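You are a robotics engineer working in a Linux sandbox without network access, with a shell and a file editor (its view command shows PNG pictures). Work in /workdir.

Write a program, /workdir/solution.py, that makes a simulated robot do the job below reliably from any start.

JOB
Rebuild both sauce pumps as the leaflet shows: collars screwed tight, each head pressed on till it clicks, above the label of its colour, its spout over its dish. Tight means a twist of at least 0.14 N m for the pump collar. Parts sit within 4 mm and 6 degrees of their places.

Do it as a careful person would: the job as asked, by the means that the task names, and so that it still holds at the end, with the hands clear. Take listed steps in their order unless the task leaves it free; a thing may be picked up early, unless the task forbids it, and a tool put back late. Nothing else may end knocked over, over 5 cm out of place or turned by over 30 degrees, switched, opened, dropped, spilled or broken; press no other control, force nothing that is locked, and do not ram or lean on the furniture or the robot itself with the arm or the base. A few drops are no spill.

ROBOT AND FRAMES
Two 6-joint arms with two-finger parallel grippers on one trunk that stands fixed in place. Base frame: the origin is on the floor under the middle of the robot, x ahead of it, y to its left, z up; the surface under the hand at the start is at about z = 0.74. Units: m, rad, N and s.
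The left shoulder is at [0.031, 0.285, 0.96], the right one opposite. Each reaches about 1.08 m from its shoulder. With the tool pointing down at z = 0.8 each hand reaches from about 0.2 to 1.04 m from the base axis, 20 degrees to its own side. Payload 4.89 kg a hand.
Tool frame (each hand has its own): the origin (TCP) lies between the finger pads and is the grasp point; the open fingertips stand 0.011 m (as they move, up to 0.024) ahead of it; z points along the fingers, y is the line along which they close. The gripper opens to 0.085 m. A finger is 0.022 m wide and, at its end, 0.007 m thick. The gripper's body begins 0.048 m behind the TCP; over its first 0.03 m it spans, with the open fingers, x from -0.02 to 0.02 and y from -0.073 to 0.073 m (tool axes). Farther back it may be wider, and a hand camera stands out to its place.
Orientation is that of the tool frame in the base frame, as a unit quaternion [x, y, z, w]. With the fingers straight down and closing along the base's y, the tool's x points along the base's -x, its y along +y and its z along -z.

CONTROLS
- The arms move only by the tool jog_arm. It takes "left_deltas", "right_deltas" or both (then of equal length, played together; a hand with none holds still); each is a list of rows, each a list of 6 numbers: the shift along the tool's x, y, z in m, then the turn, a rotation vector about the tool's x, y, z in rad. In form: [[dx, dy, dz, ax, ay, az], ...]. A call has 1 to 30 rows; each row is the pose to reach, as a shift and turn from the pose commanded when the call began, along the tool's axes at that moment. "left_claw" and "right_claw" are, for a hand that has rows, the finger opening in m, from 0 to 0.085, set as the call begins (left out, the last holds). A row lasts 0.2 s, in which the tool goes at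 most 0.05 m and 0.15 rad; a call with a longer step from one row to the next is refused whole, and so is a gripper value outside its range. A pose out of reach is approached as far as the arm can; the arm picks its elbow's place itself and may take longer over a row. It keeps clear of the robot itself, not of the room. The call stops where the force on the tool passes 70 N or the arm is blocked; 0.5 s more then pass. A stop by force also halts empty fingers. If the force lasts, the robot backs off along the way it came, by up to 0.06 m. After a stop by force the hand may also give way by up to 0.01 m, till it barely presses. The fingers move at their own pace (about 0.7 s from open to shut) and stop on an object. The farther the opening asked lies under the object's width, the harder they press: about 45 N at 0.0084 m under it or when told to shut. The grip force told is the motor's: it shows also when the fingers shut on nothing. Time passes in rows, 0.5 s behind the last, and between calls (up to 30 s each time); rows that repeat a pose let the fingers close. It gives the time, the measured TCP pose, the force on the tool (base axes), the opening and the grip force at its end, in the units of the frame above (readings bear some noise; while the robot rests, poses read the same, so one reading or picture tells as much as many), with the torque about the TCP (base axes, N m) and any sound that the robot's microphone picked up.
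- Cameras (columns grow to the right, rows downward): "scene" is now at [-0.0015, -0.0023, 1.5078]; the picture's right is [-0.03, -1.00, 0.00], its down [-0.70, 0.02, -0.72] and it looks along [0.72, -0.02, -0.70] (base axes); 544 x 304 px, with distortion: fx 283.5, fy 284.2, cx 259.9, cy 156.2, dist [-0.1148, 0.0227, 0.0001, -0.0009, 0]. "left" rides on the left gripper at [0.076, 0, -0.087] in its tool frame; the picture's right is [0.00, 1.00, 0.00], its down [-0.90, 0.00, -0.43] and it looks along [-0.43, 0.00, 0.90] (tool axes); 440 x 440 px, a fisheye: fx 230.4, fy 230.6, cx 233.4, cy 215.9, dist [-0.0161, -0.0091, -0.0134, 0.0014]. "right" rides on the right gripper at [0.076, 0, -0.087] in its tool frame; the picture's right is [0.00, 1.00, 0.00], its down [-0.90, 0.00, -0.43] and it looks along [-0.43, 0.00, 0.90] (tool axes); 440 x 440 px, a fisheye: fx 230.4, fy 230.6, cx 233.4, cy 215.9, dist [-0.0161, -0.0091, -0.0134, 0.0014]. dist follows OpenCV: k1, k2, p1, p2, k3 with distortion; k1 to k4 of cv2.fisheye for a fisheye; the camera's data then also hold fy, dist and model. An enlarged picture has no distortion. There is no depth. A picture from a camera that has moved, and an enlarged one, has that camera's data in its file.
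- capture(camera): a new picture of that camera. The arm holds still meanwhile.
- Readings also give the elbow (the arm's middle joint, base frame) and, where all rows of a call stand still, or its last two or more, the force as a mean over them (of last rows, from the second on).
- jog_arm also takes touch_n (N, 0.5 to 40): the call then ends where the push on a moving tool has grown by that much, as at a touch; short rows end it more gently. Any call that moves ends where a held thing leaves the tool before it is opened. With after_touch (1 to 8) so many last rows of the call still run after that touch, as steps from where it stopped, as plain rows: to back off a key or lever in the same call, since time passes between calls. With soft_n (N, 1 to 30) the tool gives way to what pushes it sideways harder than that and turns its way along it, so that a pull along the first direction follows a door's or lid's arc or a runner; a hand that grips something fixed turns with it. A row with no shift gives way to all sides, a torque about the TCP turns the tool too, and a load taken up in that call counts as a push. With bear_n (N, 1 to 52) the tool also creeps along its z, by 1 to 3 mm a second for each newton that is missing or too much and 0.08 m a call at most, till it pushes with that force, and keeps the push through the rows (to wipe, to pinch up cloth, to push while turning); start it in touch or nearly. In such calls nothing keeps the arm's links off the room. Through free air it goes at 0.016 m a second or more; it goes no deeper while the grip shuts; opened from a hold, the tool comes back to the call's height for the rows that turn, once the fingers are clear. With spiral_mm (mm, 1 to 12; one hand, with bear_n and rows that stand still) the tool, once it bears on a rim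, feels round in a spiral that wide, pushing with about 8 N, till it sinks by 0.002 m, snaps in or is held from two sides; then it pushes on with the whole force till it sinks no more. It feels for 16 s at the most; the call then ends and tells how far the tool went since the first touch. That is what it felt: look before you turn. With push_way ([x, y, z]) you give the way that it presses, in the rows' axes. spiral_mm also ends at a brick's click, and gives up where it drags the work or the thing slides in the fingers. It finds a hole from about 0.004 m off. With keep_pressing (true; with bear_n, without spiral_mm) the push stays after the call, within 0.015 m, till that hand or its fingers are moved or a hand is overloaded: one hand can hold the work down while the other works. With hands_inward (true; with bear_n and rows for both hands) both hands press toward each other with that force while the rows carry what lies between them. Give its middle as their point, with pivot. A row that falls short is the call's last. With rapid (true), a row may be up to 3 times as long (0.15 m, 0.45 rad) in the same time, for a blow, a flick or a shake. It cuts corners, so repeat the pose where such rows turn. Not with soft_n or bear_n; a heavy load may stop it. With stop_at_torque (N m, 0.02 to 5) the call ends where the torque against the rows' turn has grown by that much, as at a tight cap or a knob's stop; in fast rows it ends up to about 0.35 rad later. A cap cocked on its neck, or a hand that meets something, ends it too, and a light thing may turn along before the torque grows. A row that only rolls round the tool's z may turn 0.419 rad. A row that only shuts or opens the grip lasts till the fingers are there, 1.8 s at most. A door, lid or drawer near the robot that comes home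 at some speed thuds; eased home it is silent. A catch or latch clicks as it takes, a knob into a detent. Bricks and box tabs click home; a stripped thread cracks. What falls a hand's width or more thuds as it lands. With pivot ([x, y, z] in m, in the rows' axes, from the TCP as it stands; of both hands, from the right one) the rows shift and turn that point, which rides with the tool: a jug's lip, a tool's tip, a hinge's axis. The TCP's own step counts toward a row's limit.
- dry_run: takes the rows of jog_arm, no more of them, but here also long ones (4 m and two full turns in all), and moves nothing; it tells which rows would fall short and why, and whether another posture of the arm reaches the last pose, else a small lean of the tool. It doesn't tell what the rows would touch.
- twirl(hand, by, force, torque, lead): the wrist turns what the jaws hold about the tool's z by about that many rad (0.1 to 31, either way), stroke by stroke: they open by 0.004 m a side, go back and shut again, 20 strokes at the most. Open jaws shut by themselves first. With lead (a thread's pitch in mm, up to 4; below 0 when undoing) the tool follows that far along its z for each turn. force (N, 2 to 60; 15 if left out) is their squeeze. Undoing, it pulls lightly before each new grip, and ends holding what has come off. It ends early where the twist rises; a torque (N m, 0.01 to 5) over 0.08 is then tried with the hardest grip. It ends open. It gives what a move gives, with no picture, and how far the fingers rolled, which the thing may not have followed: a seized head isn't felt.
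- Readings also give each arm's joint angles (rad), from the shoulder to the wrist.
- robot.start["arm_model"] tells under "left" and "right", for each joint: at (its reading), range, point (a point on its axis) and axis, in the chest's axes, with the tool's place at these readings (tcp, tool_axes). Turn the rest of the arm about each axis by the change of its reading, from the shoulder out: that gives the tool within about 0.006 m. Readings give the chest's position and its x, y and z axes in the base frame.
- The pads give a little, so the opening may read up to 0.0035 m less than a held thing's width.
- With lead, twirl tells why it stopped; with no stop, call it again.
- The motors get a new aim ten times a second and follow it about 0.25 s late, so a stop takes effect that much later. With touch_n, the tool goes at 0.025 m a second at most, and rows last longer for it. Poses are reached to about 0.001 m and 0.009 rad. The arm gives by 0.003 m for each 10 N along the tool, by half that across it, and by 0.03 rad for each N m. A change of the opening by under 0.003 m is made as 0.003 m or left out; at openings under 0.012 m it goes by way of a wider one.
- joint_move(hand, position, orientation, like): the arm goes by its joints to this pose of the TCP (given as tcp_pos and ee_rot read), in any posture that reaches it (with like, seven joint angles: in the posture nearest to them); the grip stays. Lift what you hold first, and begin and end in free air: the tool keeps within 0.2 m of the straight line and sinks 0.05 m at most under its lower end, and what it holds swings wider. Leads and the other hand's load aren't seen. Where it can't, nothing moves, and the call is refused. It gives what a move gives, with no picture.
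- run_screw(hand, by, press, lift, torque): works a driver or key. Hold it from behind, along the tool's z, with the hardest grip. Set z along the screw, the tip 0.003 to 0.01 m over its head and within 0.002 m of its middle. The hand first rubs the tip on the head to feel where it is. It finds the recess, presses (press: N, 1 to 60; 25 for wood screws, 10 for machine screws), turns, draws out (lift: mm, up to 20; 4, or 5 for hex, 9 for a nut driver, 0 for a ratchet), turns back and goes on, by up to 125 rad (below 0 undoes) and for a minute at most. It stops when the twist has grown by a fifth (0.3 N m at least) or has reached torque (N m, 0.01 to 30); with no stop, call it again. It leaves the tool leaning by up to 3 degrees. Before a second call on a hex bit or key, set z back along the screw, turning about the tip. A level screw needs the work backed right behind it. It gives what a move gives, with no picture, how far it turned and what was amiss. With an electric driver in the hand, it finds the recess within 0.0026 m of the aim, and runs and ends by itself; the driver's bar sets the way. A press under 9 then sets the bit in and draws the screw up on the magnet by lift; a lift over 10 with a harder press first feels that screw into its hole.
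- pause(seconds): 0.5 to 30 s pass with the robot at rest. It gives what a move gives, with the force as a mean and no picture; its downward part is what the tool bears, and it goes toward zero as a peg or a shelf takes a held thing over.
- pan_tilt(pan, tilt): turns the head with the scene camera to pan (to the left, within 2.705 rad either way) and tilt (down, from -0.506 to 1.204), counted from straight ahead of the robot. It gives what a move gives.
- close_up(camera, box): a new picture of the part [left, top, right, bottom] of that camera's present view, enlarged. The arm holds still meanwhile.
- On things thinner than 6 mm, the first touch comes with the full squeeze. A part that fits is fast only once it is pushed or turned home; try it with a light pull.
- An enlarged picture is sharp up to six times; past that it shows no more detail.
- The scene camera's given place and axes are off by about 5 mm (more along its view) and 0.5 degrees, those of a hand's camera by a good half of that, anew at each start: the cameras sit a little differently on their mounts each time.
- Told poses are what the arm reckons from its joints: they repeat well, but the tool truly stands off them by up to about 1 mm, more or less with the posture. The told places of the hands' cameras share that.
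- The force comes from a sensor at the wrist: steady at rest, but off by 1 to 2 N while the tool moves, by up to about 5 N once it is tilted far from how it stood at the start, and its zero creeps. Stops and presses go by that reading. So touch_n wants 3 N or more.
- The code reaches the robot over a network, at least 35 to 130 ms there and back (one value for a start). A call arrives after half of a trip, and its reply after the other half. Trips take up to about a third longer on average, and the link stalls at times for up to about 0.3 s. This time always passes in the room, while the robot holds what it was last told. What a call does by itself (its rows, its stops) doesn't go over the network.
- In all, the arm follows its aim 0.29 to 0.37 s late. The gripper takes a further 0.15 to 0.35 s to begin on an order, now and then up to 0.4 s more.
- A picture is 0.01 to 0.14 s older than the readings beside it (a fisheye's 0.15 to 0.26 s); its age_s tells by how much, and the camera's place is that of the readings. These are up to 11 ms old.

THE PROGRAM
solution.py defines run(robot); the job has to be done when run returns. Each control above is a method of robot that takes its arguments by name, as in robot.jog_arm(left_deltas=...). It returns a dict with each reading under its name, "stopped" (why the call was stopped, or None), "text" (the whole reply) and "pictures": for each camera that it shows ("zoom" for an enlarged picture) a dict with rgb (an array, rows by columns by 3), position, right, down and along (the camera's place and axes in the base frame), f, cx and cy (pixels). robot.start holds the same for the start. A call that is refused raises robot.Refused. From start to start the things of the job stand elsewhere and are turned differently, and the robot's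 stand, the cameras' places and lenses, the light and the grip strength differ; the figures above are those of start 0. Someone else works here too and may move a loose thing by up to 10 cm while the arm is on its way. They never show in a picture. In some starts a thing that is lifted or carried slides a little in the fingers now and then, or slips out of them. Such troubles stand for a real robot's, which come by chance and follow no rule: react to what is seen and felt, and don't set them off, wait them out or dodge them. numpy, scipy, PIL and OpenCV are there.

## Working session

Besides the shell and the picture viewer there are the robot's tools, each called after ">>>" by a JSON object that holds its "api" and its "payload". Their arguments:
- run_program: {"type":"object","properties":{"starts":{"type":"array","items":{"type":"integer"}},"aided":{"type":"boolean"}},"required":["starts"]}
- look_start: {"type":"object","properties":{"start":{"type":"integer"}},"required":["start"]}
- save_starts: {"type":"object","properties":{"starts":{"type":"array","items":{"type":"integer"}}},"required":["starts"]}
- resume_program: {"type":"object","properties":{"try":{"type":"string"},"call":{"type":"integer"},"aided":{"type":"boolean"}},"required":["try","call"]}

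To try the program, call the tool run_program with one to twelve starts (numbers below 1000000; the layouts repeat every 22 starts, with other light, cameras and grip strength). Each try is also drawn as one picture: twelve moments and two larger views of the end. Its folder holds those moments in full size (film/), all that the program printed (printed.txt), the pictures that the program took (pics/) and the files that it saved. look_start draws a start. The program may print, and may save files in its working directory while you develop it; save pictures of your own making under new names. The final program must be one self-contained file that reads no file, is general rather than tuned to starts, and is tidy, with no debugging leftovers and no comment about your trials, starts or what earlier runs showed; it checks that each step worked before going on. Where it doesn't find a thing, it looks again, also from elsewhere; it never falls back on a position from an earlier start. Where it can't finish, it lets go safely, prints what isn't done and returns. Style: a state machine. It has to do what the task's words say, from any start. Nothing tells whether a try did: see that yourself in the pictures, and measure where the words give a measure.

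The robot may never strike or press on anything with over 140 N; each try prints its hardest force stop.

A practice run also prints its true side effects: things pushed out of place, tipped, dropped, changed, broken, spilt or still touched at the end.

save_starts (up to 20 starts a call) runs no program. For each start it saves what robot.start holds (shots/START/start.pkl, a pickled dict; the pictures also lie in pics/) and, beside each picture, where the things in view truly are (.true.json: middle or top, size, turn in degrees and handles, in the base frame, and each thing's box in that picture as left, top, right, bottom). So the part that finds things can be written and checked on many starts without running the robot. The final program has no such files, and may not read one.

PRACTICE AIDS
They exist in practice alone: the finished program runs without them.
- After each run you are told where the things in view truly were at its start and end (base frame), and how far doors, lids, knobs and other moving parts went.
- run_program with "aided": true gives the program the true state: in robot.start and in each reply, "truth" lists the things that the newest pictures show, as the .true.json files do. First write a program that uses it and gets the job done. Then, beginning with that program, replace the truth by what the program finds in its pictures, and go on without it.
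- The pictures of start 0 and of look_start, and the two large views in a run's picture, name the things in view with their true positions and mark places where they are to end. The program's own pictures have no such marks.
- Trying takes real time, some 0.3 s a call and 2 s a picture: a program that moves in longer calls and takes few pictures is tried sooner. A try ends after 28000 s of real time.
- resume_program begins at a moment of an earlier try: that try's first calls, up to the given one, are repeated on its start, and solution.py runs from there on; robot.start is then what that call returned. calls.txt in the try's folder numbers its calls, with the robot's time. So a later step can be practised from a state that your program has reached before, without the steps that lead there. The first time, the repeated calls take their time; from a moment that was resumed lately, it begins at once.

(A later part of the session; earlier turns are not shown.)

```bash
cd /workdir && cat src/g_plan.py src/h_rig.py
```

```text
# ---------------------------------------------------------------------------------------------
# How the parts are held and where they go
# ---------------------------------------------------------------------------------------------

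class Grip(NamedTuple):
    """A place to hold a thing, in millimetres: the point between the pads, the width there, how
    far the fingertips pass that point, and the directions that the hand may face."""
    point: tuple
    width: float
    bite: float
    spins: tuple = tuple(np.arange(24) * FULL / 24)
    cost: float = 0.0


ACROSS_Y, ACROSS_X = (0.0, HALF), (QUARTER, -QUARTER)
HEAD_GRIPS = [Grip((0, 0, 38), 40, 7), Grip((0, 0, 41.5), 40, 5, cost=0.3)]
GRIPS = {
    "stand": [Grip((0, y, 94), 20, 12, ACROSS_X) for y in (10, 36, 62)]
    + [Grip((x, y, 94), 9, 12, ACROSS_Y, 0.3) for x in (-56, -36, 36, 56) for y in (-26.5, 98.5)]
    + [Grip((x, y, 94), 10, 12, ACROSS_X, 0.3) for x in (-107, 107) for y in (15, 45)],
    "dish": [Grip((0, 0, 15), 52, 9)],
    "lid": [Grip((0, 0, 19.5), 48, 6.5, ACROSS_Y)] + [Grip((0, y, 19.5), 40, 6.5, ACROSS_X, 1.5) for y in (-21.5, 21.5)],
    "barrel": [Grip((0, 0, 110), 30, 12), Grip((0, 0, 114), 30, 8, cost=0.15)],
    "ball": [Grip((0, 0, 8), 16, 5.5)],
    "spring": [Grip((0, 0, 41), 22.5, 9)],
    "piston": [Grip((0, 0, 75), 12, 13)],
    "collar": [Grip((0, 0, 10.5), 42, 7)],
    "red head": HEAD_GRIPS,
    "cream head": HEAD_GRIPS,
}
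FINGER_ROOM = 12 * MM
STAND_OFF = 0.05
RIM = 143 * MM
COLLAR_STEP, HEAD_STEP = 8, 9


class Grasp:
    """A tool pose in a thing's frame: a grip, turned about the thing's axis and pitched about the closing line."""

    def __init__(self, kind, grip, spin, pitch, bite, slide):
        self.kind, self.pitch, self.width = kind, pitch, grip.width * MM
        self.opening = self.width + FINGER_ROOM
        self.pivot = pose(np.multiply(grip.point, MM)) @ turn_z(spin)
        self.tool = self.pivot @ turn_y(pitch) @ POINTING_DOWN @ pose((slide * MM, 0, bite * MM - fingertips(self.width)))
        self.cost = grip.cost + 1.6 * abs(pitch) + 0.05 * abs(slide) + 0.1 * (grip.bite - bite)

    def fits(self):
        """Whether the fingers meet the thing with their pads alone."""
        skin = local(self.tool, self.kind.shape.skin)
        return gripper(self.opening).gap(skin, 2 * MM) > 1.5 * MM and gripper(self.width + 2 * MM).gap(skin, 2 * MM) > 0.2 * MM


@functools.lru_cache(maxsize=None)
def grasps(kind):
    pitches = [0.0] + [sign * pitch for pitch in (0.17, 0.35, 0.52, 0.7, 0.87, 1.05) for sign in (1, -1)]
    if len(kind.rests) > 1:
        pitches += [sign * pitch for pitch in (1.3, 1.57, 1.9, 2.2) for sign in (1, -1)]
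    found = [Grasp(kind, grip, spin, pitch, bite, slide) for grip in GRIPS[kind.name] for spin in grip.spins for pitch in pitches
             for bite, slide in [(grip.bite, 0), (grip.bite, 5), (grip.bite, -5), (4, 6), (4, -6)][:5 if pitch else 1]]
    return sorted(found, key=lambda grasp: grasp.cost)


class Seat:
    """Where a part belongs on the stand; heights are given in millimetres over the table.

    The part comes in from above at the entry and rests at the height; one that is screwed or
    pressed on goes down further, to its home. The guide is the seat whose part shows the way
    in. Without one the stand does.
    """

    def __init__(self, step, name, side, y, entry, height, home=None, guide=None):
        self.step, self.kind, self.side, self.guide = step, KINDS[name], side, guide
        self.offset = pose(np.array([56 * side, y, height]) * MM)
        self.entry, self.height, self.home = (TABLE + level * MM for level in (entry, height, home or height))
        self.part, self.fastened, self.done = None, False, False

    def __str__(self):
        return f"{self.kind.name} of the {'right' if self.side > 0 else 'left'} pump"


def pump_seats(side):
    """One pump's seats, numbered by the leaflet's steps. The head's colour waits for the label."""
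    lid = Seat(3, "lid", side, 36, 105, 98)
    barrel = Seat(4, "barrel", side, 36, 124, 21, guide=lid)
    piston = Seat(7, "piston", side, 36, 143, 95, guide=barrel)
    return [Seat(2, "dish", side, -66.5, 105, 12), lid, barrel, Seat(5, "ball", side, 36, 143, 27, guide=barrel),
            Seat(6, "spring", side, 36, 143, 45, guide=barrel), piston,
            Seat(COLLAR_STEP, "collar", side, 36, 184, 138, 130, piston), Seat(HEAD_STEP, "cream head", side, 36, 184, 177.5, 170, piston)]


class World:
    """What is known of the table top and the things on it."""

    def __init__(self):
        self.things, self.doubted, self.top = [], [], None
        self.seats = sorted(pump_seats(-1) + pump_seats(1), key=lambda seat: seat.step)

    @property
    def stand(self):
        return next(thing for thing in self.things if thing.kind.name == "stand")

    def seated(self):
        return [seat.part for seat in self.seats if seat.part]

    def loose(self):
        return [thing for thing in self.things if thing.kind.name in GRIPS and thing not in [self.stand, *self.seated()]]

    def others(self, *without):
        return [thing for thing in self.things if thing not in without]

    def cloud(self, *without):
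        return np.concatenate([thing.skin() for thing in self.others(*without)] + [np.zeros((0, 3))])

    def trust(self, thing):
        """A credit for turning up where it was seen before, a debit for where it was sought in vain."""
        seen, doubted = (sum(other.kind is thing.kind and length(other.centre() - thing.centre()) < 0.008 for other in others)
                         for others in (self.things, self.doubted))
        return -0.08 * doubted if doubted else 0.04 * seen

    def move_stand(self, at):
        change = at @ inverse(self.stand.pose)
        for thing in [self.stand, *self.seated()]:
            thing.pose = change @ thing.pose


# ---------------------------------------------------------------------------------------------
# Planning
# ---------------------------------------------------------------------------------------------

class Plan(NamedTuple):
    """Take a thing from where it is to a goal pose: in a seat, or else on the table."""
    cost: float
    thing: Thing
    hand: str
    grasp: Grasp
    goal: np.ndarray
    seat: Seat = None


class Picker(NamedTuple):
    """The grasps on offer, cheapest first, and what each costs for a hand."""
    grasps: list
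    cost: object


def backed(tool, distance=STAND_OFF):
    return tool @ lift(-distance)


def at_height(at, height):
    return lift(height - at[2, 3]) @ at


def headings(kind, period):
    return [turn_z(angle) for angle in np.arange(0, FULL - 0.01, period or FULL / 24)]


def let_go_height(seat, goal, tool, width):
    """The seat's height, unless the fingers have to stop above the barrel's rim."""
    if seat.guide is None or seat.guide.kind.name != "barrel":
        return seat.height
    return max(seat.height, TABLE + RIM + 2 * MM + goal[2, 3] - gripper(width).moved(tool).bottom())


class Planner:
    """Chooses grasps, places and routes that the arms can reach and that keep clear of things."""

    def __init__(self, world, arms):
        self.world, self.arms = world, arms
        self.failures = Counter()

    def gap(self, hand, tool, body, cloud, limit):
        return (body.moved(tool) + self.arms[hand].links(tool)).gap(cloud, limit)

    def crowding(self, hand, tools, opening, cloud):
        """A cost for passing near things; infinite for touching them."""
        gap = 8 * MM
        for tool in tools:
            gap = min(gap, self.gap(hand, tool, gripper(opening) + CAMERA_BODY, cloud, gap))
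            if gap < 1.4 * MM:
                return math.inf
        return 1.5 * (1 - gap / (8 * MM)) ** 2

    def stop_cost(self, hand, grasp, tool, floor, rise, cloud):
        """The cost of standing at a tool pose and of leaving it, both straight up and backwards."""
        if tool[2, 2] > -0.4:
            return math.inf
        cost = max(self.arms[hand].strain(at) for at in (tool, backed(tool), lift(rise) @ tool))
        if cost == math.inf or (gripper(grasp.width) + CAMERA_BODY).moved(tool).bottom() < floor + MM or not grasp.fits:
            return math.inf
        tools = [tool, backed(tool, STAND_OFF / 2), backed(tool), lift(rise / 2) @ tool, lift(rise) @ tool]
        return cost + 0.5 * max(0.0, 0.8 + tool[2, 2]) + self.crowding(hand, tools, grasp.opening, cloud)

    def picker(self, thing):
        """The ways to take hold of a thing where it is."""
        floor = thing.solids().bottom()
        cloud = self.world.cloud(thing)
        cloud = cloud[cloud[:, 2] > floor + 2 * MM]
        around = solids_of(self.world.others(thing), thing.centre(), 0.15)

        @functools.lru_cache(maxsize=None)
        def cost(hand, grasp):
            tool = thing.pose @ grasp.tool
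            total = self.stop_cost(hand, grasp, tool, floor, 0.035, cloud)
            if total < math.inf:
                total += 2 * around.hide((backed(tool) @ CAMERA)[:3, 3], thing.skin()[::25] + 3 * MM * UP).mean()
            return grasp.cost + total + 0.5 * self.failures[hand, grasp]
        return Picker(grasps(thing.kind), cost)

    def carry(self, thing, picker, goals, seat=None, steepest=math.pi, bound=math.inf):
        """The cheapest way to take a thing to one of the goal poses."""
        cloud, known, best = self.world.cloud(thing), {}, None
        for grasp in picker.grasps:
            if grasp.cost + 0.2 >= bound:
                break
            for hand in HANDS if abs(grasp.pitch) <= steepest else ():
                for goal in goals if picker.cost(hand, grasp) + 0.1 < bound else ():
                    tool = goal @ grasp.tool
                    key = hand, (np.round(tool, 4) + 0.0).tobytes()
                    if key not in known:
                        drop = let_go_height(seat, goal, tool, grasp.width) - goal[2, 3] if seat else 0.0
                        rise = seat.entry + 0.012 - goal[2, 3] - drop if seat else 0.035
                        known[key] = self.stop_cost(hand, grasp, lift(drop) @ tool, TABLE, rise, cloud)
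                    if picker.cost(hand, grasp) + known[key] < bound:
                        bound = picker.cost(hand, grasp) + known[key]
                        best = Plan(bound, thing, hand, grasp, goal, seat)
        return best

    def to_seat(self, part, picker, seat, bound=math.inf):
        goals = [self.world.stand.pose @ seat.offset @ turn for turn in headings(part.kind, part.kind.period)]
        return self.carry(part, picker, goals, seat, 0.4 if seat.kind.name in ("dish", "collar") else 0.55, bound)

    def spots(self, part, keep_clear):
        """Free places on the table, the roomiest and most central first."""
        grid = np.array([(x, y) for x in np.arange(0.56, 0.95, 0.015) for y in np.arange(-0.62, 0.62, 0.015)])
        room = cKDTree(np.concatenate([self.world.cloud(part), *keep_clear])[:, :2]).query(grid)[0]
        edge = np.array([inset(self.world.top, point) for point in grid])
        cost = (np.maximum(0.075 - room, 0) * 25 + np.maximum(0.07 - edge, 0) * 10 + np.abs(grid[:, 1]) * 1.5
                + np.maximum(grid[:, 0] - 0.7, 0) * 4)
        chosen = []
        for index in np.argsort(cost):
            if room[index] > 0.036 and edge[index] > 0.035 and all(length(grid[index] - spot) > 0.06 for spot in chosen):
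                chosen.append(grid[index])
        return chosen[:14]

    def to_table(self, part, picker, keep_clear=(), seats=()):
        """Stand a part on the table, from where it can go to one of the seats; else lay it within easy reach."""
        cloud = np.concatenate([self.world.cloud(part), *keep_clear])
        standing = [turn for turn in headings(part.kind, ROUND)]
        lying = pose((*-part.centre()[:2], -part.solids().bottom())) @ part.pose
        lying = [turn_z(math.pi + angle - math.atan2(lying[1, 2], lying[0, 2])) @ lying for angle in (0, 0.5, -0.5, 1, -1)]
        for rests in [standing] + [lying] * (lean(part.pose) > 0.5):
            for spot in self.spots(part, keep_clear):
                goals = [goal for goal in (pose((*spot, TABLE)) @ rest for rest in rests)
                         if part.shape.solids.moved(goal).gap(cloud, 0.012) >= 0.012
                         and inset(self.world.top, place(goal, part.kind.centre)) > 0.03]
                plan = self.carry(part, picker, goals)
                if plan and (rests is lying or not seats or self.leads_on(plan, seats)):
                    return plan
        return None

    def leads_on(self, plan, seats):
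        part, before = plan.thing, plan.thing.pose
        part.pose = plan.goal
        picker = self.picker(part)
        onward = any(self.to_seat(part, picker, seat, 3.0) for seat in seats)
        part.pose = before
        return onward

    def covers(self, part):
        """The loose things that hang over a part."""
        lifted = [part.solids().moved(lift(height)).grown(-MM) for height in (0.01, 0.025, 0.04)]
        return [other for other in self.world.loose() if other is not part
                and min(solids.gap(other.skin(), MM) for solids in lifted) < 0]

    def clear_away(self, parts, keep_clear):
        for part in parts:
            plan = None if self.covers(part) else self.to_table(part, self.picker(part), keep_clear)
            if plan:
                return plan
        covering = [other for part in parts for other in self.covers(part) if other not in parts]
        return self.clear_away(covering + parts, keep_clear) if covering else None

    def next_move(self, seats):
        """The best move towards filling one of the seats: direct, by way of the table, or clearing the way."""
        parts = [part for part in self.world.loose() if any(seat.kind is part.kind for seat in seats)]
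        for part in parts:
            if part.kind.name == "spring" and part.pose[:3, 2] @ unit(part.centre() * (1, 1, 0)) > 0.3:
                part.pose = part.pose @ turned_about(part.kind.centre, turn_y(HALF))
        pickers = {part: self.picker(part) for part in parts if not self.covers(part)}
        best = None
        for (part, picker), seat in itertools.product(pickers.items(), seats):
            if seat.kind is part.kind:
                best = self.to_seat(part, picker, seat, best.cost if best else 4.0) or best
        for part, picker in pickers.items():
            best = best or self.to_table(part, picker, seats=[seat for seat in seats if seat.kind is part.kind])
        for part in parts:
            near = [other for other in self.world.loose() if other is not part
                    and part.solids().gap(other.skin(), 0.1) < 0.1]
            near.sort(key=lambda other: (other not in self.covers(part), part.solids().gap(other.skin(), 0.1)))
            best = best or self.clear_away(near, [part.skin() + (dx, dy, 0) for dx in (-0.04, 0.04) for dy in (-0.04, 0.04)])
        return best

    def fastening(self, seat):
        """The easiest grasp on a part that sits in its seat; a collar is taken from straight above."""
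        picker = self.picker(seat.part)
        plans = [Plan(picker.cost(hand, grasp), seat.part, hand, grasp, seat.part.pose, seat)
                 for grasp in picker.grasps if abs(grasp.pitch) <= 0.55 * (seat.step == HEAD_STEP) for hand in HANDS]
        return min((plan for plan in plans if plan.cost < math.inf), key=lambda plan: plan.cost, default=None)

    def viewpoint(self, hand, eye, target):
        """The easiest tool pose that brings a hand's camera to the eye and the target into its view."""
        cloud, best = self.world.cloud(), None
        facing = pose(eye) @ between(-UP, target - eye) @ POINTING_DOWN
        for spin, ahead in itertools.product(np.arange(24) * FULL / 24, (0.0, 0.2, 0.4)):
            tool = facing @ turn_z(spin) @ turn_x(-ahead) @ inverse(hand.mount)
            cost = hand.arm.strain(tool) + 2 * (1 + tool[2, 2]) + 0.1 * length(rotation_vector(inverse(hand.tool) @ tool))
            if cost < (best[0] if best else math.inf) and self.is_clear(hand.name, [tool], hand.body(), cloud, 0.012):
                best = cost, tool

    def works_at(self, stand):
        """Whether some hand can point straight down at each dish and pump of a stand."""
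        stops = [(side * 56 * MM, y * MM, z * MM) for side in (1, -1) for y, z in ((-66.5, 145), (36, 232))]
        return all(any(arm.strain(pose(point) @ POINTING_DOWN, 0.36) < math.inf for arm in self.arms.values())
                   for point in place(stand, stops))

    def stand_move(self):
        """The shortest slide that brings the stand within reach, or first the removal of a part in its way."""
        stand, loose = self.world.stand, self.world.loose()
        block = box((-112, 112), (-103, 103), (0, 105))
        fixed = self.world.cloud(stand, *loose, *self.world.seated())
        shifts = [np.array([x, y, 0.0]) for x in np.arange(-0.24, 0.01, 0.01) for y in np.arange(-0.2, 0.201, 0.01)]
        options = []
        for shift in [shift for shift in sorted(shifts, key=length) if self.works_at(pose(shift) @ stand.pose)][:160:2]:
            swept = sum((block.moved(pose(shift * share) @ stand.pose) for share in (0.2, 0.4, 0.6, 0.8, 1)), NOTHING)
            if swept.gap(fixed, 0.01) >= min(0.01, block.moved(stand.pose).gap(fixed, 0.01)):
                blockers = [part for part in loose
                            if swept.gap(part.skin(), 0.012) < min(0.012, block.moved(stand.pose).gap(part.skin(), 0.012))]
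                options.append((length(shift) + 0.03 * len(blockers), shift, swept, blockers))
        picker = self.picker(stand)
        for _, shift, swept, blockers in sorted(options, key=lambda option: option[0])[:12]:
            def pull_cost(hand, grasp):
                lever = np.cross(place(stand.pose, grasp.pivot[:3, 3] - (0, 0.02, 0)) - stand.pose[:3, 3], unit(shift))[2]
                return picker.cost(hand, grasp) + 15 * abs(lever)
            plan = (self.clear_away(blockers, [swept.grown(0.02).skin(0.015)]) if blockers
                    else self.carry(stand, Picker(picker.grasps, pull_cost), [pose(shift) @ stand.pose], steepest=0.75))
            if plan:
                return plan
        return None

    def is_clear(self, hand, path, body, cloud, margin):
        return (all(self.arms[hand].strain(tool, 0.2) < math.inf for tool in path)
                and all(self.gap(hand, tool, body, cloud, margin) >= margin and body.moved(tool).bottom() > TABLE + margin
                        for tool in path))

    def route(self, hand, start, goal, body, cloud):
        """Corners of a way to the goal: straight if that is free, else up, across and down."""
        arm = self.arms[hand]
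        ends = [min(4 * MM, self.gap(hand, end, body, cloud, 5 * MM) - MM, body.moved(end).bottom() - TABLE - MM)
                for end in (start, goal)]
        span = length(goal[:3, 3] - start[:3, 3]) + 0.1 * length(rotation_vector(inverse(start) @ goal))
        if self.is_clear(hand, arm.line(start, goal, 0.02), body, cloud, min(0.018, min(ends) + 0.08 * max(0.0, span - 0.03))):
            return [goal]
        for rise, pull in sorted(itertools.product(np.arange(0, 0.3, 0.03), (0, 0.04, 0.09, 0.16)), key=lambda via: via[0] + 2 * via[1]):
            height = max(start[2, 3], goal[2, 3]) + rise
            corners = []
            for end in (start, goal):
                inward = unit((arm.base - end[:3, 3]) * (1, 1, 0))
                corner = at_height(end, height)
                corners.append(pose(inward * pull) @ corner if arm.solve(corner)[2] < 0.8 else corner)
            if (self.is_clear(hand, corners[:1] + arm.line(*corners, 0.03), body, cloud, 0.018)
                    and self.is_clear(hand, arm.line(start, corners[0], 0.015), body, cloud, ends[0])
                    and self.is_clear(hand, arm.line(corners[1], goal, 0.015)[:-1], body, cloud, ends[1])):
                return corners + [goal]
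        return None
# ---------------------------------------------------------------------------------------------
# Moving and looking
# ---------------------------------------------------------------------------------------------

class Trouble(Exception):
    """A step did not work out."""


class Hand:
    """One arm with its gripper and camera. The load is what it holds, in the tool frame."""

    def __init__(self, robot, name):
        self.robot, self.name, self.side = robot, name, 1 if name == "left" else -1
        self.arm = Arm(robot.start["arm_model"][name], np.array(robot.start["chest position"]))
        self.lens = robot.start["pictures"][name]
        self.read(robot.start)
        self.mount = inverse(self.tool) @ camera_pose(self.lens)
        self.told_mounts = [self.mount]
        self.load = NOTHING

    def read(self, reply):
        self.tool = pose(reply[f"{self.name}_tcp_pos"], Rotation.from_quat(reply[f"{self.name}_ee_rot"]).as_rotvec())
        self.force = np.array(reply[f"{self.name}_contact_force"])
        self.width = reply[f"{self.name}_grip_width"]

    def fingers(self):
        return fingers(round(max(self.width, 0.0), 3))

    def body(self):
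        return gripper(round(max(self.width, 0.0), 3)) + CAMERA_BODY + self.load

    def is_at(self, goal):
        error = inverse(self.tool) @ goal
        return length(error[:3, 3]) < 4 * MM and length(rotation_vector(error)) < 0.03

    def path(self, corners, step=0.044, turn=0.135):
        """Rows through the corners, which are repeated so that the arm does not cut them."""
        poses = []
        for start, goal in zip([self.tool, *corners], corners):
            poses += self.arm.line(start, goal, step, turn) + [goal]
        return poses

    def move(self, *corners):
        """Move through free air."""
        for way in (corners, corners[-1:]):
            stopped = jog({self: self.path(way) + [way[-1]]})["stopped"]
            if stopped:
                raise Trouble(f"the {self.name} arm was stopped: {stopped}")
            if self.is_at(corners[-1]):
                return
        raise Trouble(f"the {self.name} arm fell short of its goal")

    def feel(self, *corners, force=6.0):
        """Move slowly; True if something is touched on the way."""
        return bool(jog({self: self.path(corners, 0.01, 0.05)}, touch_n=force)["stopped"])

    def set_opening(self, opening):
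        return jog({self: [self.tool]}, **{f"{self.name}_claw": min(opening, WIDE_OPEN)})

    def picture(self, points, margin):
        """An enlarged picture of the points with a margin round them."""
        seen = local(self.tool @ self.mount, points)
        angles = np.arctan2(length(seen[:, :2]), seen[:, 2])[:, None] * unit(seen[:, :2])
        pixels = np.clip(self.lens["f"] * angles + (self.lens["cx"], self.lens["cy"]), 0, 440)
        half = np.ptp(pixels, axis=0).max() / 2 + self.lens["f"] * math.atan(margin / length(seen).mean())
        half = min(max(half, 37), 170)
        middle = np.clip((pixels.min(axis=0) + pixels.max(axis=0)) / 2, half, 440 - half)
        picture = self.robot.close_up(camera=self.name, box=[*(middle - half).tolist(), *(middle + half).tolist()])["pictures"]["zoom"]
        self.told_mounts.append(inverse(self.tool) @ camera_pose(picture))
        self.tool = camera_pose(picture) @ inverse(np.mean(self.told_mounts, axis=0))
        return picture

    def look(self, points, margin=10 * MM):
        picture = self.picture(points, margin)
        return View(picture, self.tool @ self.mount, self.fingers().moved(self.tool))


def camera_pose(picture):
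    at = frame(picture["position"], picture["right"], picture["down"], picture["along"])
    return pose(at[:3, 3], rotation_vector(at))


def jog(paths, **options):
    """Take each hand through its list of poses, until the lists end or the robot stops."""
    count = max(len(path) for path in paths.values())
    for first in range(0, count, 30):
        rows = {}
        for hand, path in paths.items():
            steps = [inverse(hand.tool) @ at for at in (path + path[-1:] * count)[first:min(count, first + 30)]]
            rows[f"{hand.name}_deltas"] = [[*step[:3, 3].tolist(), *rotation_vector(step).tolist()] for step in steps]
        reply = hand.robot.jog_arm(**rows, **options)
        for hand in paths:
            hand.read(reply)
        if reply["stopped"]:
            break
    return reply


def park_pose(hand):
    return pose((0.45, 0.62 * hand.side, 1.12)) @ POINTING_DOWN


def survey_stops(hand, round_number):
    """Points on the table and the tool poses that look at them; each round uses other places."""
    dx, dy = 0.03 * math.sin(2.2 * round_number), 0.05 * math.sin(1.3 * round_number)
    across = np.array([0.27, 0.09, -0.09, -0.27]) + 0.35 * hand.side + dy
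    stops = []
    for x, distance, slant, row in ((0.69, 0.39, 0.175, across), (0.99, 0.44, 0.52, across[::-1])):
        for y in row:
            target = np.array([x + dx, y, TABLE])
            tool = turn_y(CAMERA_PITCH - slant - 0.26) @ POINTING_DOWN
            eye = target + distance * np.array([-math.sin(slant), 0, math.cos(slant)])
            stops.append((target, pose(eye - place(tool, CAMERA[:3, 3])) @ tool))
    return stops
```

```bash
cd /workdir && cat src/d_vision.py src/e_kinds.py src/f_search.py
```

```text
# ---------------------------------------------------------------------------------------------
# Fitting a shape's edges to pictures
# ---------------------------------------------------------------------------------------------

class View:
    """An enlarged picture with its camera pose and the solids that stand in its way."""

    def __init__(self, picture, camera, blockers=NOTHING):
        self.image = np.log(np.asarray(picture["rgb"], np.float32) + 12)
        self.focal = picture["f"]
        self.centre = np.array([picture["cx"], picture["cy"]]) - 0.5
        self.camera, self.eye, self.blockers = camera, camera[:3, 3], blockers

    def project(self, points):
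        seen = local(self.camera, points)
        return (self.centre + self.focal * seen[..., :2] / np.maximum(seen[..., 2:], 1e-3)).astype(np.float32)

    def covers(self, points, border=4):
        pixels = self.project(points)
        return ((pixels > border) & (pixels < np.array(self.image.shape[1::-1]) - 1 - border)).all(axis=-1)

    def sample(self, image, points):
        """Values of an image at a two-dimensional array of points."""
        return cv2.remap(image, self.project(points), None, cv2.INTER_LINEAR, borderMode=cv2.BORDER_REPLICATE)

    def outline(self, shape, at, around):
        """The shape's edge samples that this view shows: row numbers, points, tangents, normals."""
        centre, tangent, wire = place(at, shape.edges[:, :3]), shape.edges[:, 3:6] @ at[:3, :3].T, shape.edges[:, 6:]
        side = np.cross(tangent, self.eye - centre)
        apart = length(side)[:, None] + 1e-9
        sine = np.clip(wire / apart, -1, 1)
        normal = (side * np.sqrt(1 - sine ** 2) + np.cross(side, tangent) * sine) / apart
        point = centre + wire * normal
        rows = np.flatnonzero(self.covers(point) & (apart[:, 0] > 0.2 * length(self.eye - centre)))
        if len(rows):
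            solids = shape.solids.moved(at).grown(-0.4 * MM) + (self.blockers + around).grown(1.2 * MM)
            rows = rows[~solids.hide(self.eye, point[rows])]
        return rows, point[rows], tangent[rows], normal[rows]


PROFILE = np.linspace(-1, 1, 41)


class Evidence:
    """The picture edges found across each visible edge sample of a shape at a guessed pose."""

    def __init__(self, shape, at, views, around, reach):
        parts = [self._measure(view, *view.outline(shape, at, around), reach) for view in views]
        parts = [part for part in parts if part is not None]
        self.count = sum(len(part[0]) for part in parts)
        if self.count:
            self.rows, self.points, self.normals, self.pixel, self.offsets, self.strengths = map(np.concatenate, zip(*parts))

    @staticmethod
    def _measure(view, rows, points, tangents, normals, reach):
        if len(rows) < 6:
            return None
        pixel = local(view.camera, points)[:, 2] / view.focal
        step = np.maximum(reach, 5 * pixel) * (PROFILE[1] - PROFILE[0])
        spread = max(1.0, 0.8 * float(np.median(step / pixel)))
        image = cv2.GaussianBlur(view.image, (0, 0), 0.7 * spread)
        across = points[:, None] + normals[:, None] * (step[:, None] * PROFILE / (PROFILE[1] - PROFILE[0]))[..., None]
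        along = tangents * (1.5 * spread * pixel)[:, None]
        before, middle, after = (view.sample(image, across + k * along[:, None]) for k in (-1, 0, 1))
        slope = length(np.gradient(before + middle + after, axis=1)) / 3 * (spread * pixel / step)[:, None]
        skew = length(after - before) / 3
        left, top, right = slope[:, :-2], slope[:, 1:-1], slope[:, 2:]
        power = np.maximum(top ** 2 - 2 * skew[:, 1:-1] ** 2, 0)
        strength = np.where((top > left) & (top >= right), power / (power + 0.025 ** 2), 0) * (0.6 + 0.4 * top / (top + 0.1))
        shift = np.clip(0.5 * (right - left) / np.maximum(2 * top - left - right, 1e-9), -0.5, 0.5)
        offset = (np.arange(top.shape[1]) - top.shape[1] // 2 + shift) * step[:, None]
        best = np.argsort(-strength, axis=1)[:, :5]
        return rows, points, normals, pixel, np.take_along_axis(offset, best, 1), np.take_along_axis(strength, best, 1)

    def levers(self, pivot):
        """How far each sample moves across its edge for a shift and turn in the pivot's axes."""
        normals = self.normals @ pivot[:3, :3]
        return np.hstack([normals, np.cross(local(pivot, self.points), normals)])

    def support(self, moves, width):
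        """For each sample and picture edge, how well they meet after the samples' moves."""
        return self.strengths * np.exp(-0.5 * ((moves[..., None] - self.offsets) / width[:, None]) ** 2)


class Fit:
    """The pose near a guess at which a shape's edges match the pictures best.

    The play gives the expected error of the guess: three shifts and three turns in the axes of
    the pivot. The match is the share of the visible edges that the pictures confirm; the score
    is the same, but lower where little of the shape is in view.
    """

    def __init__(self, shape, guess, views, play, pivot=None, around=NOTHING, reach=6 * MM):
        pivot = guess if pivot is None else pivot
        play, change = np.asarray(play, float), np.zeros(6)
        random = np.random.default_rng(0)
        self.pose, self.match, self.score, self.count = guess, 0.0, 0.0, 0
        for span in (reach, reach / 2, 1.5 * MM, 1.5 * MM):
            seen = Evidence(shape, self.pose, views, around, span)
            if seen.count < 12:
                return
            moved = pivot @ pose(change[:3] * play[:3])
            levers = seen.levers(moved) * play
            step = np.zeros(6)
            if span > 2 * MM:
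                step = self._explore(seen, levers, change, span, random)
            for width in span * np.array([0.2, 0.2, 0.14, 0.14, 0.1, 0.1]):
                step = self._settle(seen, levers, change, step, np.maximum(width, 0.9 * seen.pixel))
            change = change + step
            self.pose = pivot @ pose(change[:3] * play[:3], change[3:] * play[3:]) @ inverse(pivot) @ guess
        self.count = seen.count
        width = np.maximum(0.35 * MM, 0.7 * seen.pixel)
        hit, *misses = seen.support(levers @ step + np.array([[0], [-4], [-3], [3], [4]]) * width, width).max(axis=2).mean(axis=1)
        self.match = float(hit - 0.6 * np.mean(misses)) * min(1.0, seen.count / 30)
        self.score = self.match * min(1.0, seen.count / (0.5 * len(shape.edges)))

    @staticmethod
    def _explore(seen, levers, change, span, random):
        """A random search that narrows round its best trials."""
        width = np.maximum(0.18 * span, seen.pixel)
        scale = np.minimum(1.2, 0.45 * span / (np.sqrt((levers ** 2).mean(axis=0)) * 1.4 + 1e-9))
        table = seen.support(PROFILE[:, None] * span, width).max(axis=2)
        best = np.zeros((1, 6))
        for shrink in (1.0, 0.4, 0.2):
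            trials = np.vstack([best, best[random.integers(len(best), size=500)] + random.normal(size=(500, 6)) * scale * shrink])
            cells = np.clip(np.rint((trials @ levers.T / span + 1) * (len(PROFILE) // 2)), 0, len(PROFILE) - 1).astype(int)
            merit = table[cells, np.arange(seen.count)].mean(axis=1) - 0.004 * ((trials + change) ** 2).sum(axis=1)
            best = trials[np.argsort(-merit)[:12]]
        return best[0]

    @staticmethod
    def _settle(seen, levers, change, step, width):
        """One round of robust least squares."""
        support = seen.support(levers @ step, width)
        total = support.sum(axis=1)
        aim = (support * seen.offsets).sum(axis=1) / (total + 1e-9)
        weight = total / (total + 0.3) * np.minimum(total, 1) / width ** 2 * min(1.0, 30 / seen.count)
        return np.linalg.solve(levers.T * weight @ levers + np.eye(6), levers.T @ (weight * aim) - change)
# ---------------------------------------------------------------------------------------------
# The things on the table
# ---------------------------------------------------------------------------------------------

TABLE = 0.74
RACK_HEIGHT = 8 * MM
RACK_PLATE = np.array([62, 102]) * MM


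class Kind:
    """A sort of thing: its shape, how many there are, and the ways it can rest.

    Each rest is a turn from the upright, with the period of the headings that look different.
    """

    def __init__(self, name, shape, number, period, tipped=(), facing=0.0, sure=0.38, sway=0.02):
        self.name, self.shape, self.number, self.period, self.sure, self.sway = name, shape, number, period, sure, sway
        self.rests = [(lift(-shape.solids.moved(turn).bottom()) @ turn, cycle)
                      for turn, cycle in [(turn_z(facing), period), *tipped]]
        self.centre = (shape.skin.min(axis=0) + shape.skin.max(axis=0)) / 2
        self.radius = length(shape.skin - self.centre).max()


class Thing:
    def __init__(self, kind, at, score):
        self.kind, self.shape, self.pose, self.score = kind, kind.shape, at, score

    def solids(self):
        return self.shape.solids.moved(self.pose)

    def skin(self):
        return place(self.pose, self.shape.skin)

    def centre(self):
        return place(self.pose, self.kind.centre)


def solids_of(things, near, radius):
    return sum((thing.solids() for thing in things if length(thing.centre() - near) < radius + thing.kind.radius), NOTHING)


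ROUND, QUARTER, HALF, FULL = 0.0, math.pi / 2, math.pi, 2 * math.pi
KINDS = {kind.name: kind for kind in (
    Kind("stand", STAND, 1, FULL, sway=0.003),
    Kind("leaflet", LEAFLET, 1, QUARTER, facing=-0.75 * math.pi, sway=0.003),
    Kind("left rack", RACKS[0], 1, FULL, sway=0.003),
    Kind("right rack", RACKS[1], 1, FULL, sway=0.003),
    Kind("lid", LID, 2, HALF),
    Kind("red head", RED_HEAD, 1, FULL, [(turn_y(side * 1.3), FULL) for side in (1, -1)], sway=0.08),
    Kind("barrel", BARREL, 2, QUARTER, [(turn_y(1.54), FULL)]),
    Kind("cream head", CREAM_HEAD, 1, FULL, [(turn_y(side * 1.3), FULL) for side in (1, -1)], sway=0.08),
    Kind("dish", DISH, 2, ROUND),
    Kind("collar", COLLAR, 2, ROUND),
    Kind("piston", PISTON, 2, ROUND, [(turn_y(1.64), FULL)]),
    Kind("spring", SPRING, 2, ROUND, [(turn_y(QUARTER), HALF)]),
    Kind("ball", BALL, 2, ROUND, sway=0.0),
)}
# ---------------------------------------------------------------------------------------------
# Searching the table
# ---------------------------------------------------------------------------------------------

CHANNELS = ("edge 0", "edge 45", "edge 90", "edge 135", "blue", "dark", "light", "red", "wiry", "spot", "glint")
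CELL, LAYER = 2 * MM, 4 * MM


class Overhead:
    """A view redrawn as seen straight down from its eye, with one value per channel and cell."""

    def __init__(self, view):
        corners = np.array([(u, v, view.focal) for u in (0, 440) for v in (0, 440)]) - [*view.centre, 0]
        rays = corners @ view.camera[:3, :3].T
        self.eye, self.height = view.eye, view.eye[2] - TABLE
        ground = view.eye[:2] + np.clip(rays[:, :2] / np.maximum(-rays[:, 2:], 1e-6), -1.6, 1.6) * self.height
        self.low = ground.min(axis=0)
        xs, ys = (np.arange(low, high, CELL / 2) for low, high in zip(self.low, ground.max(axis=0)))
        points = np.stack(np.broadcast_arrays(xs[:, None], ys[None], TABLE), axis=-1)
        smooth = 0.3 * CELL * view.focal / self.height
        image = view.sample(cv2.GaussianBlur(view.image, (0, 0), smooth), points)
        valid = view.covers(points) & ~self._blocked(view, points)
        warmth = image[..., 0] - image[..., 2]
        blue = np.median(image[valid & (warmth < np.percentile(warmth[valid], 5) + 0.2)], axis=0)
        warmth, brightness = warmth - (blue[0] - blue[2]), image.mean(axis=2) - blue.mean()
        gx, gy = np.gradient(cv2.GaussianBlur(image, (0, 0), 0.7), axis=(0, 1))
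        power = (gx ** 2 + gy ** 2).sum(axis=2)
        ridge = power / (cv2.dilate(power, np.ones((3, 3))) + 0.03 ** 2)
        cos, sin = (cv2.GaussianBlur(part.sum(axis=2) * ridge / (power + 1e-9), (0, 0), 1.1) * 1.8
                    for part in (gy ** 2 - gx ** 2, -2 * gx * gy))
        ground_colour = cv2.medianBlur((image * 45).astype(np.uint8), 35) / np.float32(45)
        neutral = np.minimum(ramp(warmth, 0.1, 0.28), ramp(warmth, 0.95, 0.7))
        channels = [cos, sin, -cos, -sin, ramp(warmth, 0.2, 0.1), np.minimum(neutral, ramp(brightness, 0.0, -0.2)),
                    np.minimum(neutral, ramp(brightness, -0.2, 0.05)), ramp(warmth, 0.6, 0.9),
                    ramp(cv2.GaussianBlur(np.minimum(np.sqrt(power), 0.12), (0, 0), 2.5), 0.02, 0.07),
                    ramp(length(cv2.GaussianBlur(image, (0, 0), 2) - ground_colour), 0.05, 0.2),
                    ramp(cv2.dilate(brightness - cv2.medianBlur(brightness, 5), np.ones((5, 5))), 0.04, 0.16)]
        self.values = (np.clip(np.dstack(channels), -1, 1) * 100 * valid[..., None]).astype(np.int8)
        self.valid = valid.astype(np.int8)

    @staticmethod
    def _blocked(view, points):
        coarse = points[::6, ::6]
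        hidden = view.blockers.grown(2 * MM).hide(view.eye, coarse.reshape(-1, 3)).reshape(coarse.shape[:2])
        return np.kron(hidden, np.ones((6, 6), bool))[:points.shape[0], :points.shape[1]]

    def cells(self, axis, coordinates, height):
        """Which of the coordinates, at a height over the table, fall on which rows or columns."""
        spread = (coordinates - self.eye[axis]) * self.height / max(self.height - height, 1e-3)
        index = np.rint((self.eye[axis] + spread - self.low[axis]) / (CELL / 2)).astype(int)
        inside = np.flatnonzero((index >= 0) & (index < self.valid.shape[axis]))
        return (slice(inside[0], inside[-1] + 1) if len(inside) else slice(0, 0)), index[inside]


def ramp(values, low, high):
    return np.clip((values - low) * (2 / (high - low)) - 1, -1, 1)


class Search:
    """Finds things in a set of views: templates on stacked layers propose, edge fits decide."""

    def __init__(self, views, low, high):
        self.views, self.overheads = views, [Overhead(view) for view in views]
        self.xs, self.ys = (np.arange(a, b, CELL) for a, b in zip(low, high))
        self.layers = {}

    def layer(self, level):
        if level not in self.layers:
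            total = np.zeros((len(self.xs), len(self.ys), len(CHANNELS)), np.int16)
            count = np.zeros(total.shape[:2], np.int16)
            for overhead in self.overheads:
                (rows, i), (columns, j) = overhead.cells(0, self.xs, level * LAYER), overhead.cells(1, self.ys, level * LAYER)
                total[rows, columns] += overhead.values[i][:, j]
                count[rows, columns] += overhead.valid[i][:, j]
            self.layers[level] = np.moveaxis((total / (count[..., None] + np.float32(0.2))).astype(np.int8), 2, 0).copy()
        return self.layers[level]

    def marks(self, shape, rest):
        """Points of a resting shape that show from above: colour marks, then level edges with their bearings."""
        above = View({"rgb": np.zeros((440, 440, 3)), "f": 2000, "cx": 220, "cy": 220}, lift(3.0) @ POINTING_DOWN)
        _, points, tangents, _ = above.outline(shape, rest, NOTHING)
        level = np.abs(tangents[:, 2]) < 0.4
        stride = 1 + level.sum() // 90
        coloured = [(point, CHANNELS.index(name)) for name, points in shape.colours.items() for point in place(rest, points)]
        return coloured, points[level][::stride], np.arctan2(tangents[level, 1], tangents[level, 0])[::stride]

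    def footprint(self, clouds, margin):
        """The cells that lie under any of the clouds of points, grown or shrunk by a margin."""
        mask = np.zeros((len(self.xs), len(self.ys)), np.uint8)
        for cloud in clouds:
            cells = (cloud[:, 1::-1] - (self.ys[0], self.xs[0])) / CELL
            cv2.fillConvexPoly(mask, cv2.convexHull(cells.astype(np.int32)), 1)
        return (cv2.dilate if margin > 0 else cv2.erode)(mask, np.ones((1 + 2 * round(abs(margin) / CELL),) * 2)) > 0

    def propose(self, kind, rest, period, allowed, number):
        """The best few poses for one way of resting, by trying marks on ever fewer candidates."""
        coloured, points, bearings = self.marks(kind.shape, rest)
        anchor, anchor_channel = coloured[0]
        stride = 2 if kind.radius > 0.075 else 1
        likely = allowed & (self.layer(round(anchor[2] / LAYER))[anchor_channel] > (-30 if period else -101))
        i, j = (index * stride for index in np.nonzero(likely[::stride, ::stride]))
        headings = np.linspace(0, period, max(1, round(period * kind.radius / (1.5 * CELL * stride))), endpoint=False)
        i, j, k = np.repeat(i, len(headings)), np.repeat(j, len(headings)), np.tile(np.arange(len(headings)), len(i))
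        marks = [(point, np.full(len(headings), channel), 0.3 / len(coloured)) for point, channel in coloured]
        marks += [(point, np.rint((bearing + headings) / (math.pi / 4)).astype(int) % 4, 0.7 / len(points))
                  for point, bearing in zip(points, bearings)]
        merit = np.zeros(len(i), np.float32)
        for done, index in enumerate(np.random.default_rng(0).permutation(len(marks)), 1):
            point, channels, weight = marks[index]
            offset = np.rint(np.exp(1j * headings) * complex(*(point - anchor)[:2]) / CELL)
            values = self.layer(round(point[2] / LAYER))
            rows = np.clip(i + offset.real.astype(int)[k], 0, len(self.xs) - 1)
            columns = np.clip(j + offset.imag.astype(int)[k], 0, len(self.ys) - 1)
            merit += values[channels[k], rows, columns] * np.float32(weight / 100)
            if done % 8 == 0 and len(merit) > 4000:
                keep = np.argpartition(-merit, len(merit) // 4)[:len(merit) // 4]
                i, j, k, merit = i[keep], j[keep], k[keep], merit[keep]
        found = []
        while len(found) < number and len(merit):
            best = merit.argmax()
            found.append((float(merit[best]), pose((self.xs[i[best]], self.ys[j[best]], TABLE)) @ turn_z(headings[k[best]])
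                          @ pose((-anchor[0], -anchor[1], 0)) @ rest))
            keep = (np.hypot(i - i[best], j - j[best]) > 5 * stride) | (np.abs(wrap(headings[k] - headings[k[best]], max(period, QUARTER))) > 0.5)
            i, j, k, merit = i[keep], j[keep], k[keep], merit[keep]
        return found

    def table_top(self):
        """The outline of the blue table top."""
        blue = cv2.morphologyEx((self.layer(0)[CHANNELS.index("blue")] > 30).astype(np.uint8), cv2.MORPH_OPEN, np.ones((7, 7)))
        labels = cv2.connectedComponents(blue)[1]
        sizes = np.bincount(labels[labels > 0])
        cells = cv2.convexHull(np.argwhere(sizes[labels] > sizes.max() / 10).astype(np.int32))[:, 0]
        return cells * CELL + (self.xs[0], self.ys[0])

    def find(self, kind, known, number, top, trust):
        """Up to that many things of a kind, best first, that take no known thing's place."""
        racks = [thing for thing in known if "rack" in thing.kind.name]
        large = [thing.skin() for thing in known if thing.kind.radius > 0.075 and thing not in racks]
        free = self.footprint([top], 0.025) & ~self.footprint(large, -0.008)
        levels = [(0.0, free), (RACK_HEIGHT, free & self.footprint([rack.skin() for rack in racks], 0.04))]
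        candidates, found = [], []
        for rest, period in kind.rests:
            proposals = []
            for height, allowed in levels:
                things = [Thing(kind, at, merit) for merit, at in self.propose(kind, lift(height) @ rest, period, allowed, 20)]
                proposals += [thing for thing in things if is_borne(thing, racks, top) and fits_in(thing, known)][:2 + number]
            for thing in proposals:
                views = [view for view in self.views if view.covers(thing.skin()[::7]).mean() > 0.3]
                fit = locate(thing, views, known, 3 * MM)
                candidates.append(Thing(kind, fit.pose, (fit.score + thing.score) / 2 + trust(thing)))
            found = []
            for thing in sorted(candidates, key=lambda thing: -thing.score):
                if len(found) < number and fits_in(thing, known + found):
                    found.append(thing)
            if len(found) == number and found[-1].score > kind.sure + 0.08:
                break
        return found


def inset(outline, point):
    """How far a point lies inside an outline."""
    return cv2.pointPolygonTest(outline.astype(np.float32), (float(point[0]), float(point[1])), True)


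def is_borne(thing, racks, top):
    """Whether a thing is on the table, at the height for its standing on a rack or beside it."""
    if inset(top, thing.centre()) < -5 * MM:
        return False
    skin = thing.skin()
    low = skin[skin[:, 2] < skin[:, 2].min() + 2 * MM]
    over = np.mean([(np.abs(local(rack.pose, low)[:, :2]) < RACK_PLATE + 2 * MM).all(axis=1) for rack in racks] or [0], axis=-1).max()
    return over > 0.05 if low[0, 2] > TABLE + RACK_HEIGHT / 2 else over < 0.7


def fits_in(thing, others):
    """Whether a thing would stand there without running through the others."""
    near = solids_of(others, thing.centre(), thing.kind.radius)
    return (near.distance(place(thing.pose, thing.shape.core)) < 0).mean() < 0.08


def locate(thing, views, others, play, rise=1.5 * MM):
    """Fit a thing that rests on something to the views, from near its known pose."""
    kind, centre = thing.kind, thing.centre()
    spin = 0.0 if kind.period == ROUND and lean(thing.pose) < 0.5 else min(0.15, 1.5 * play / kind.radius)
    pivot = pose((centre[0], centre[1], thing.solids().bottom()))
    around = solids_of([other for other in others if other is not thing], centre, kind.radius + 0.1)
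    return Fit(kind.shape, thing.pose, views, (play, play, rise, kind.sway, kind.sway, spin), pivot, around, 2 * play)
```

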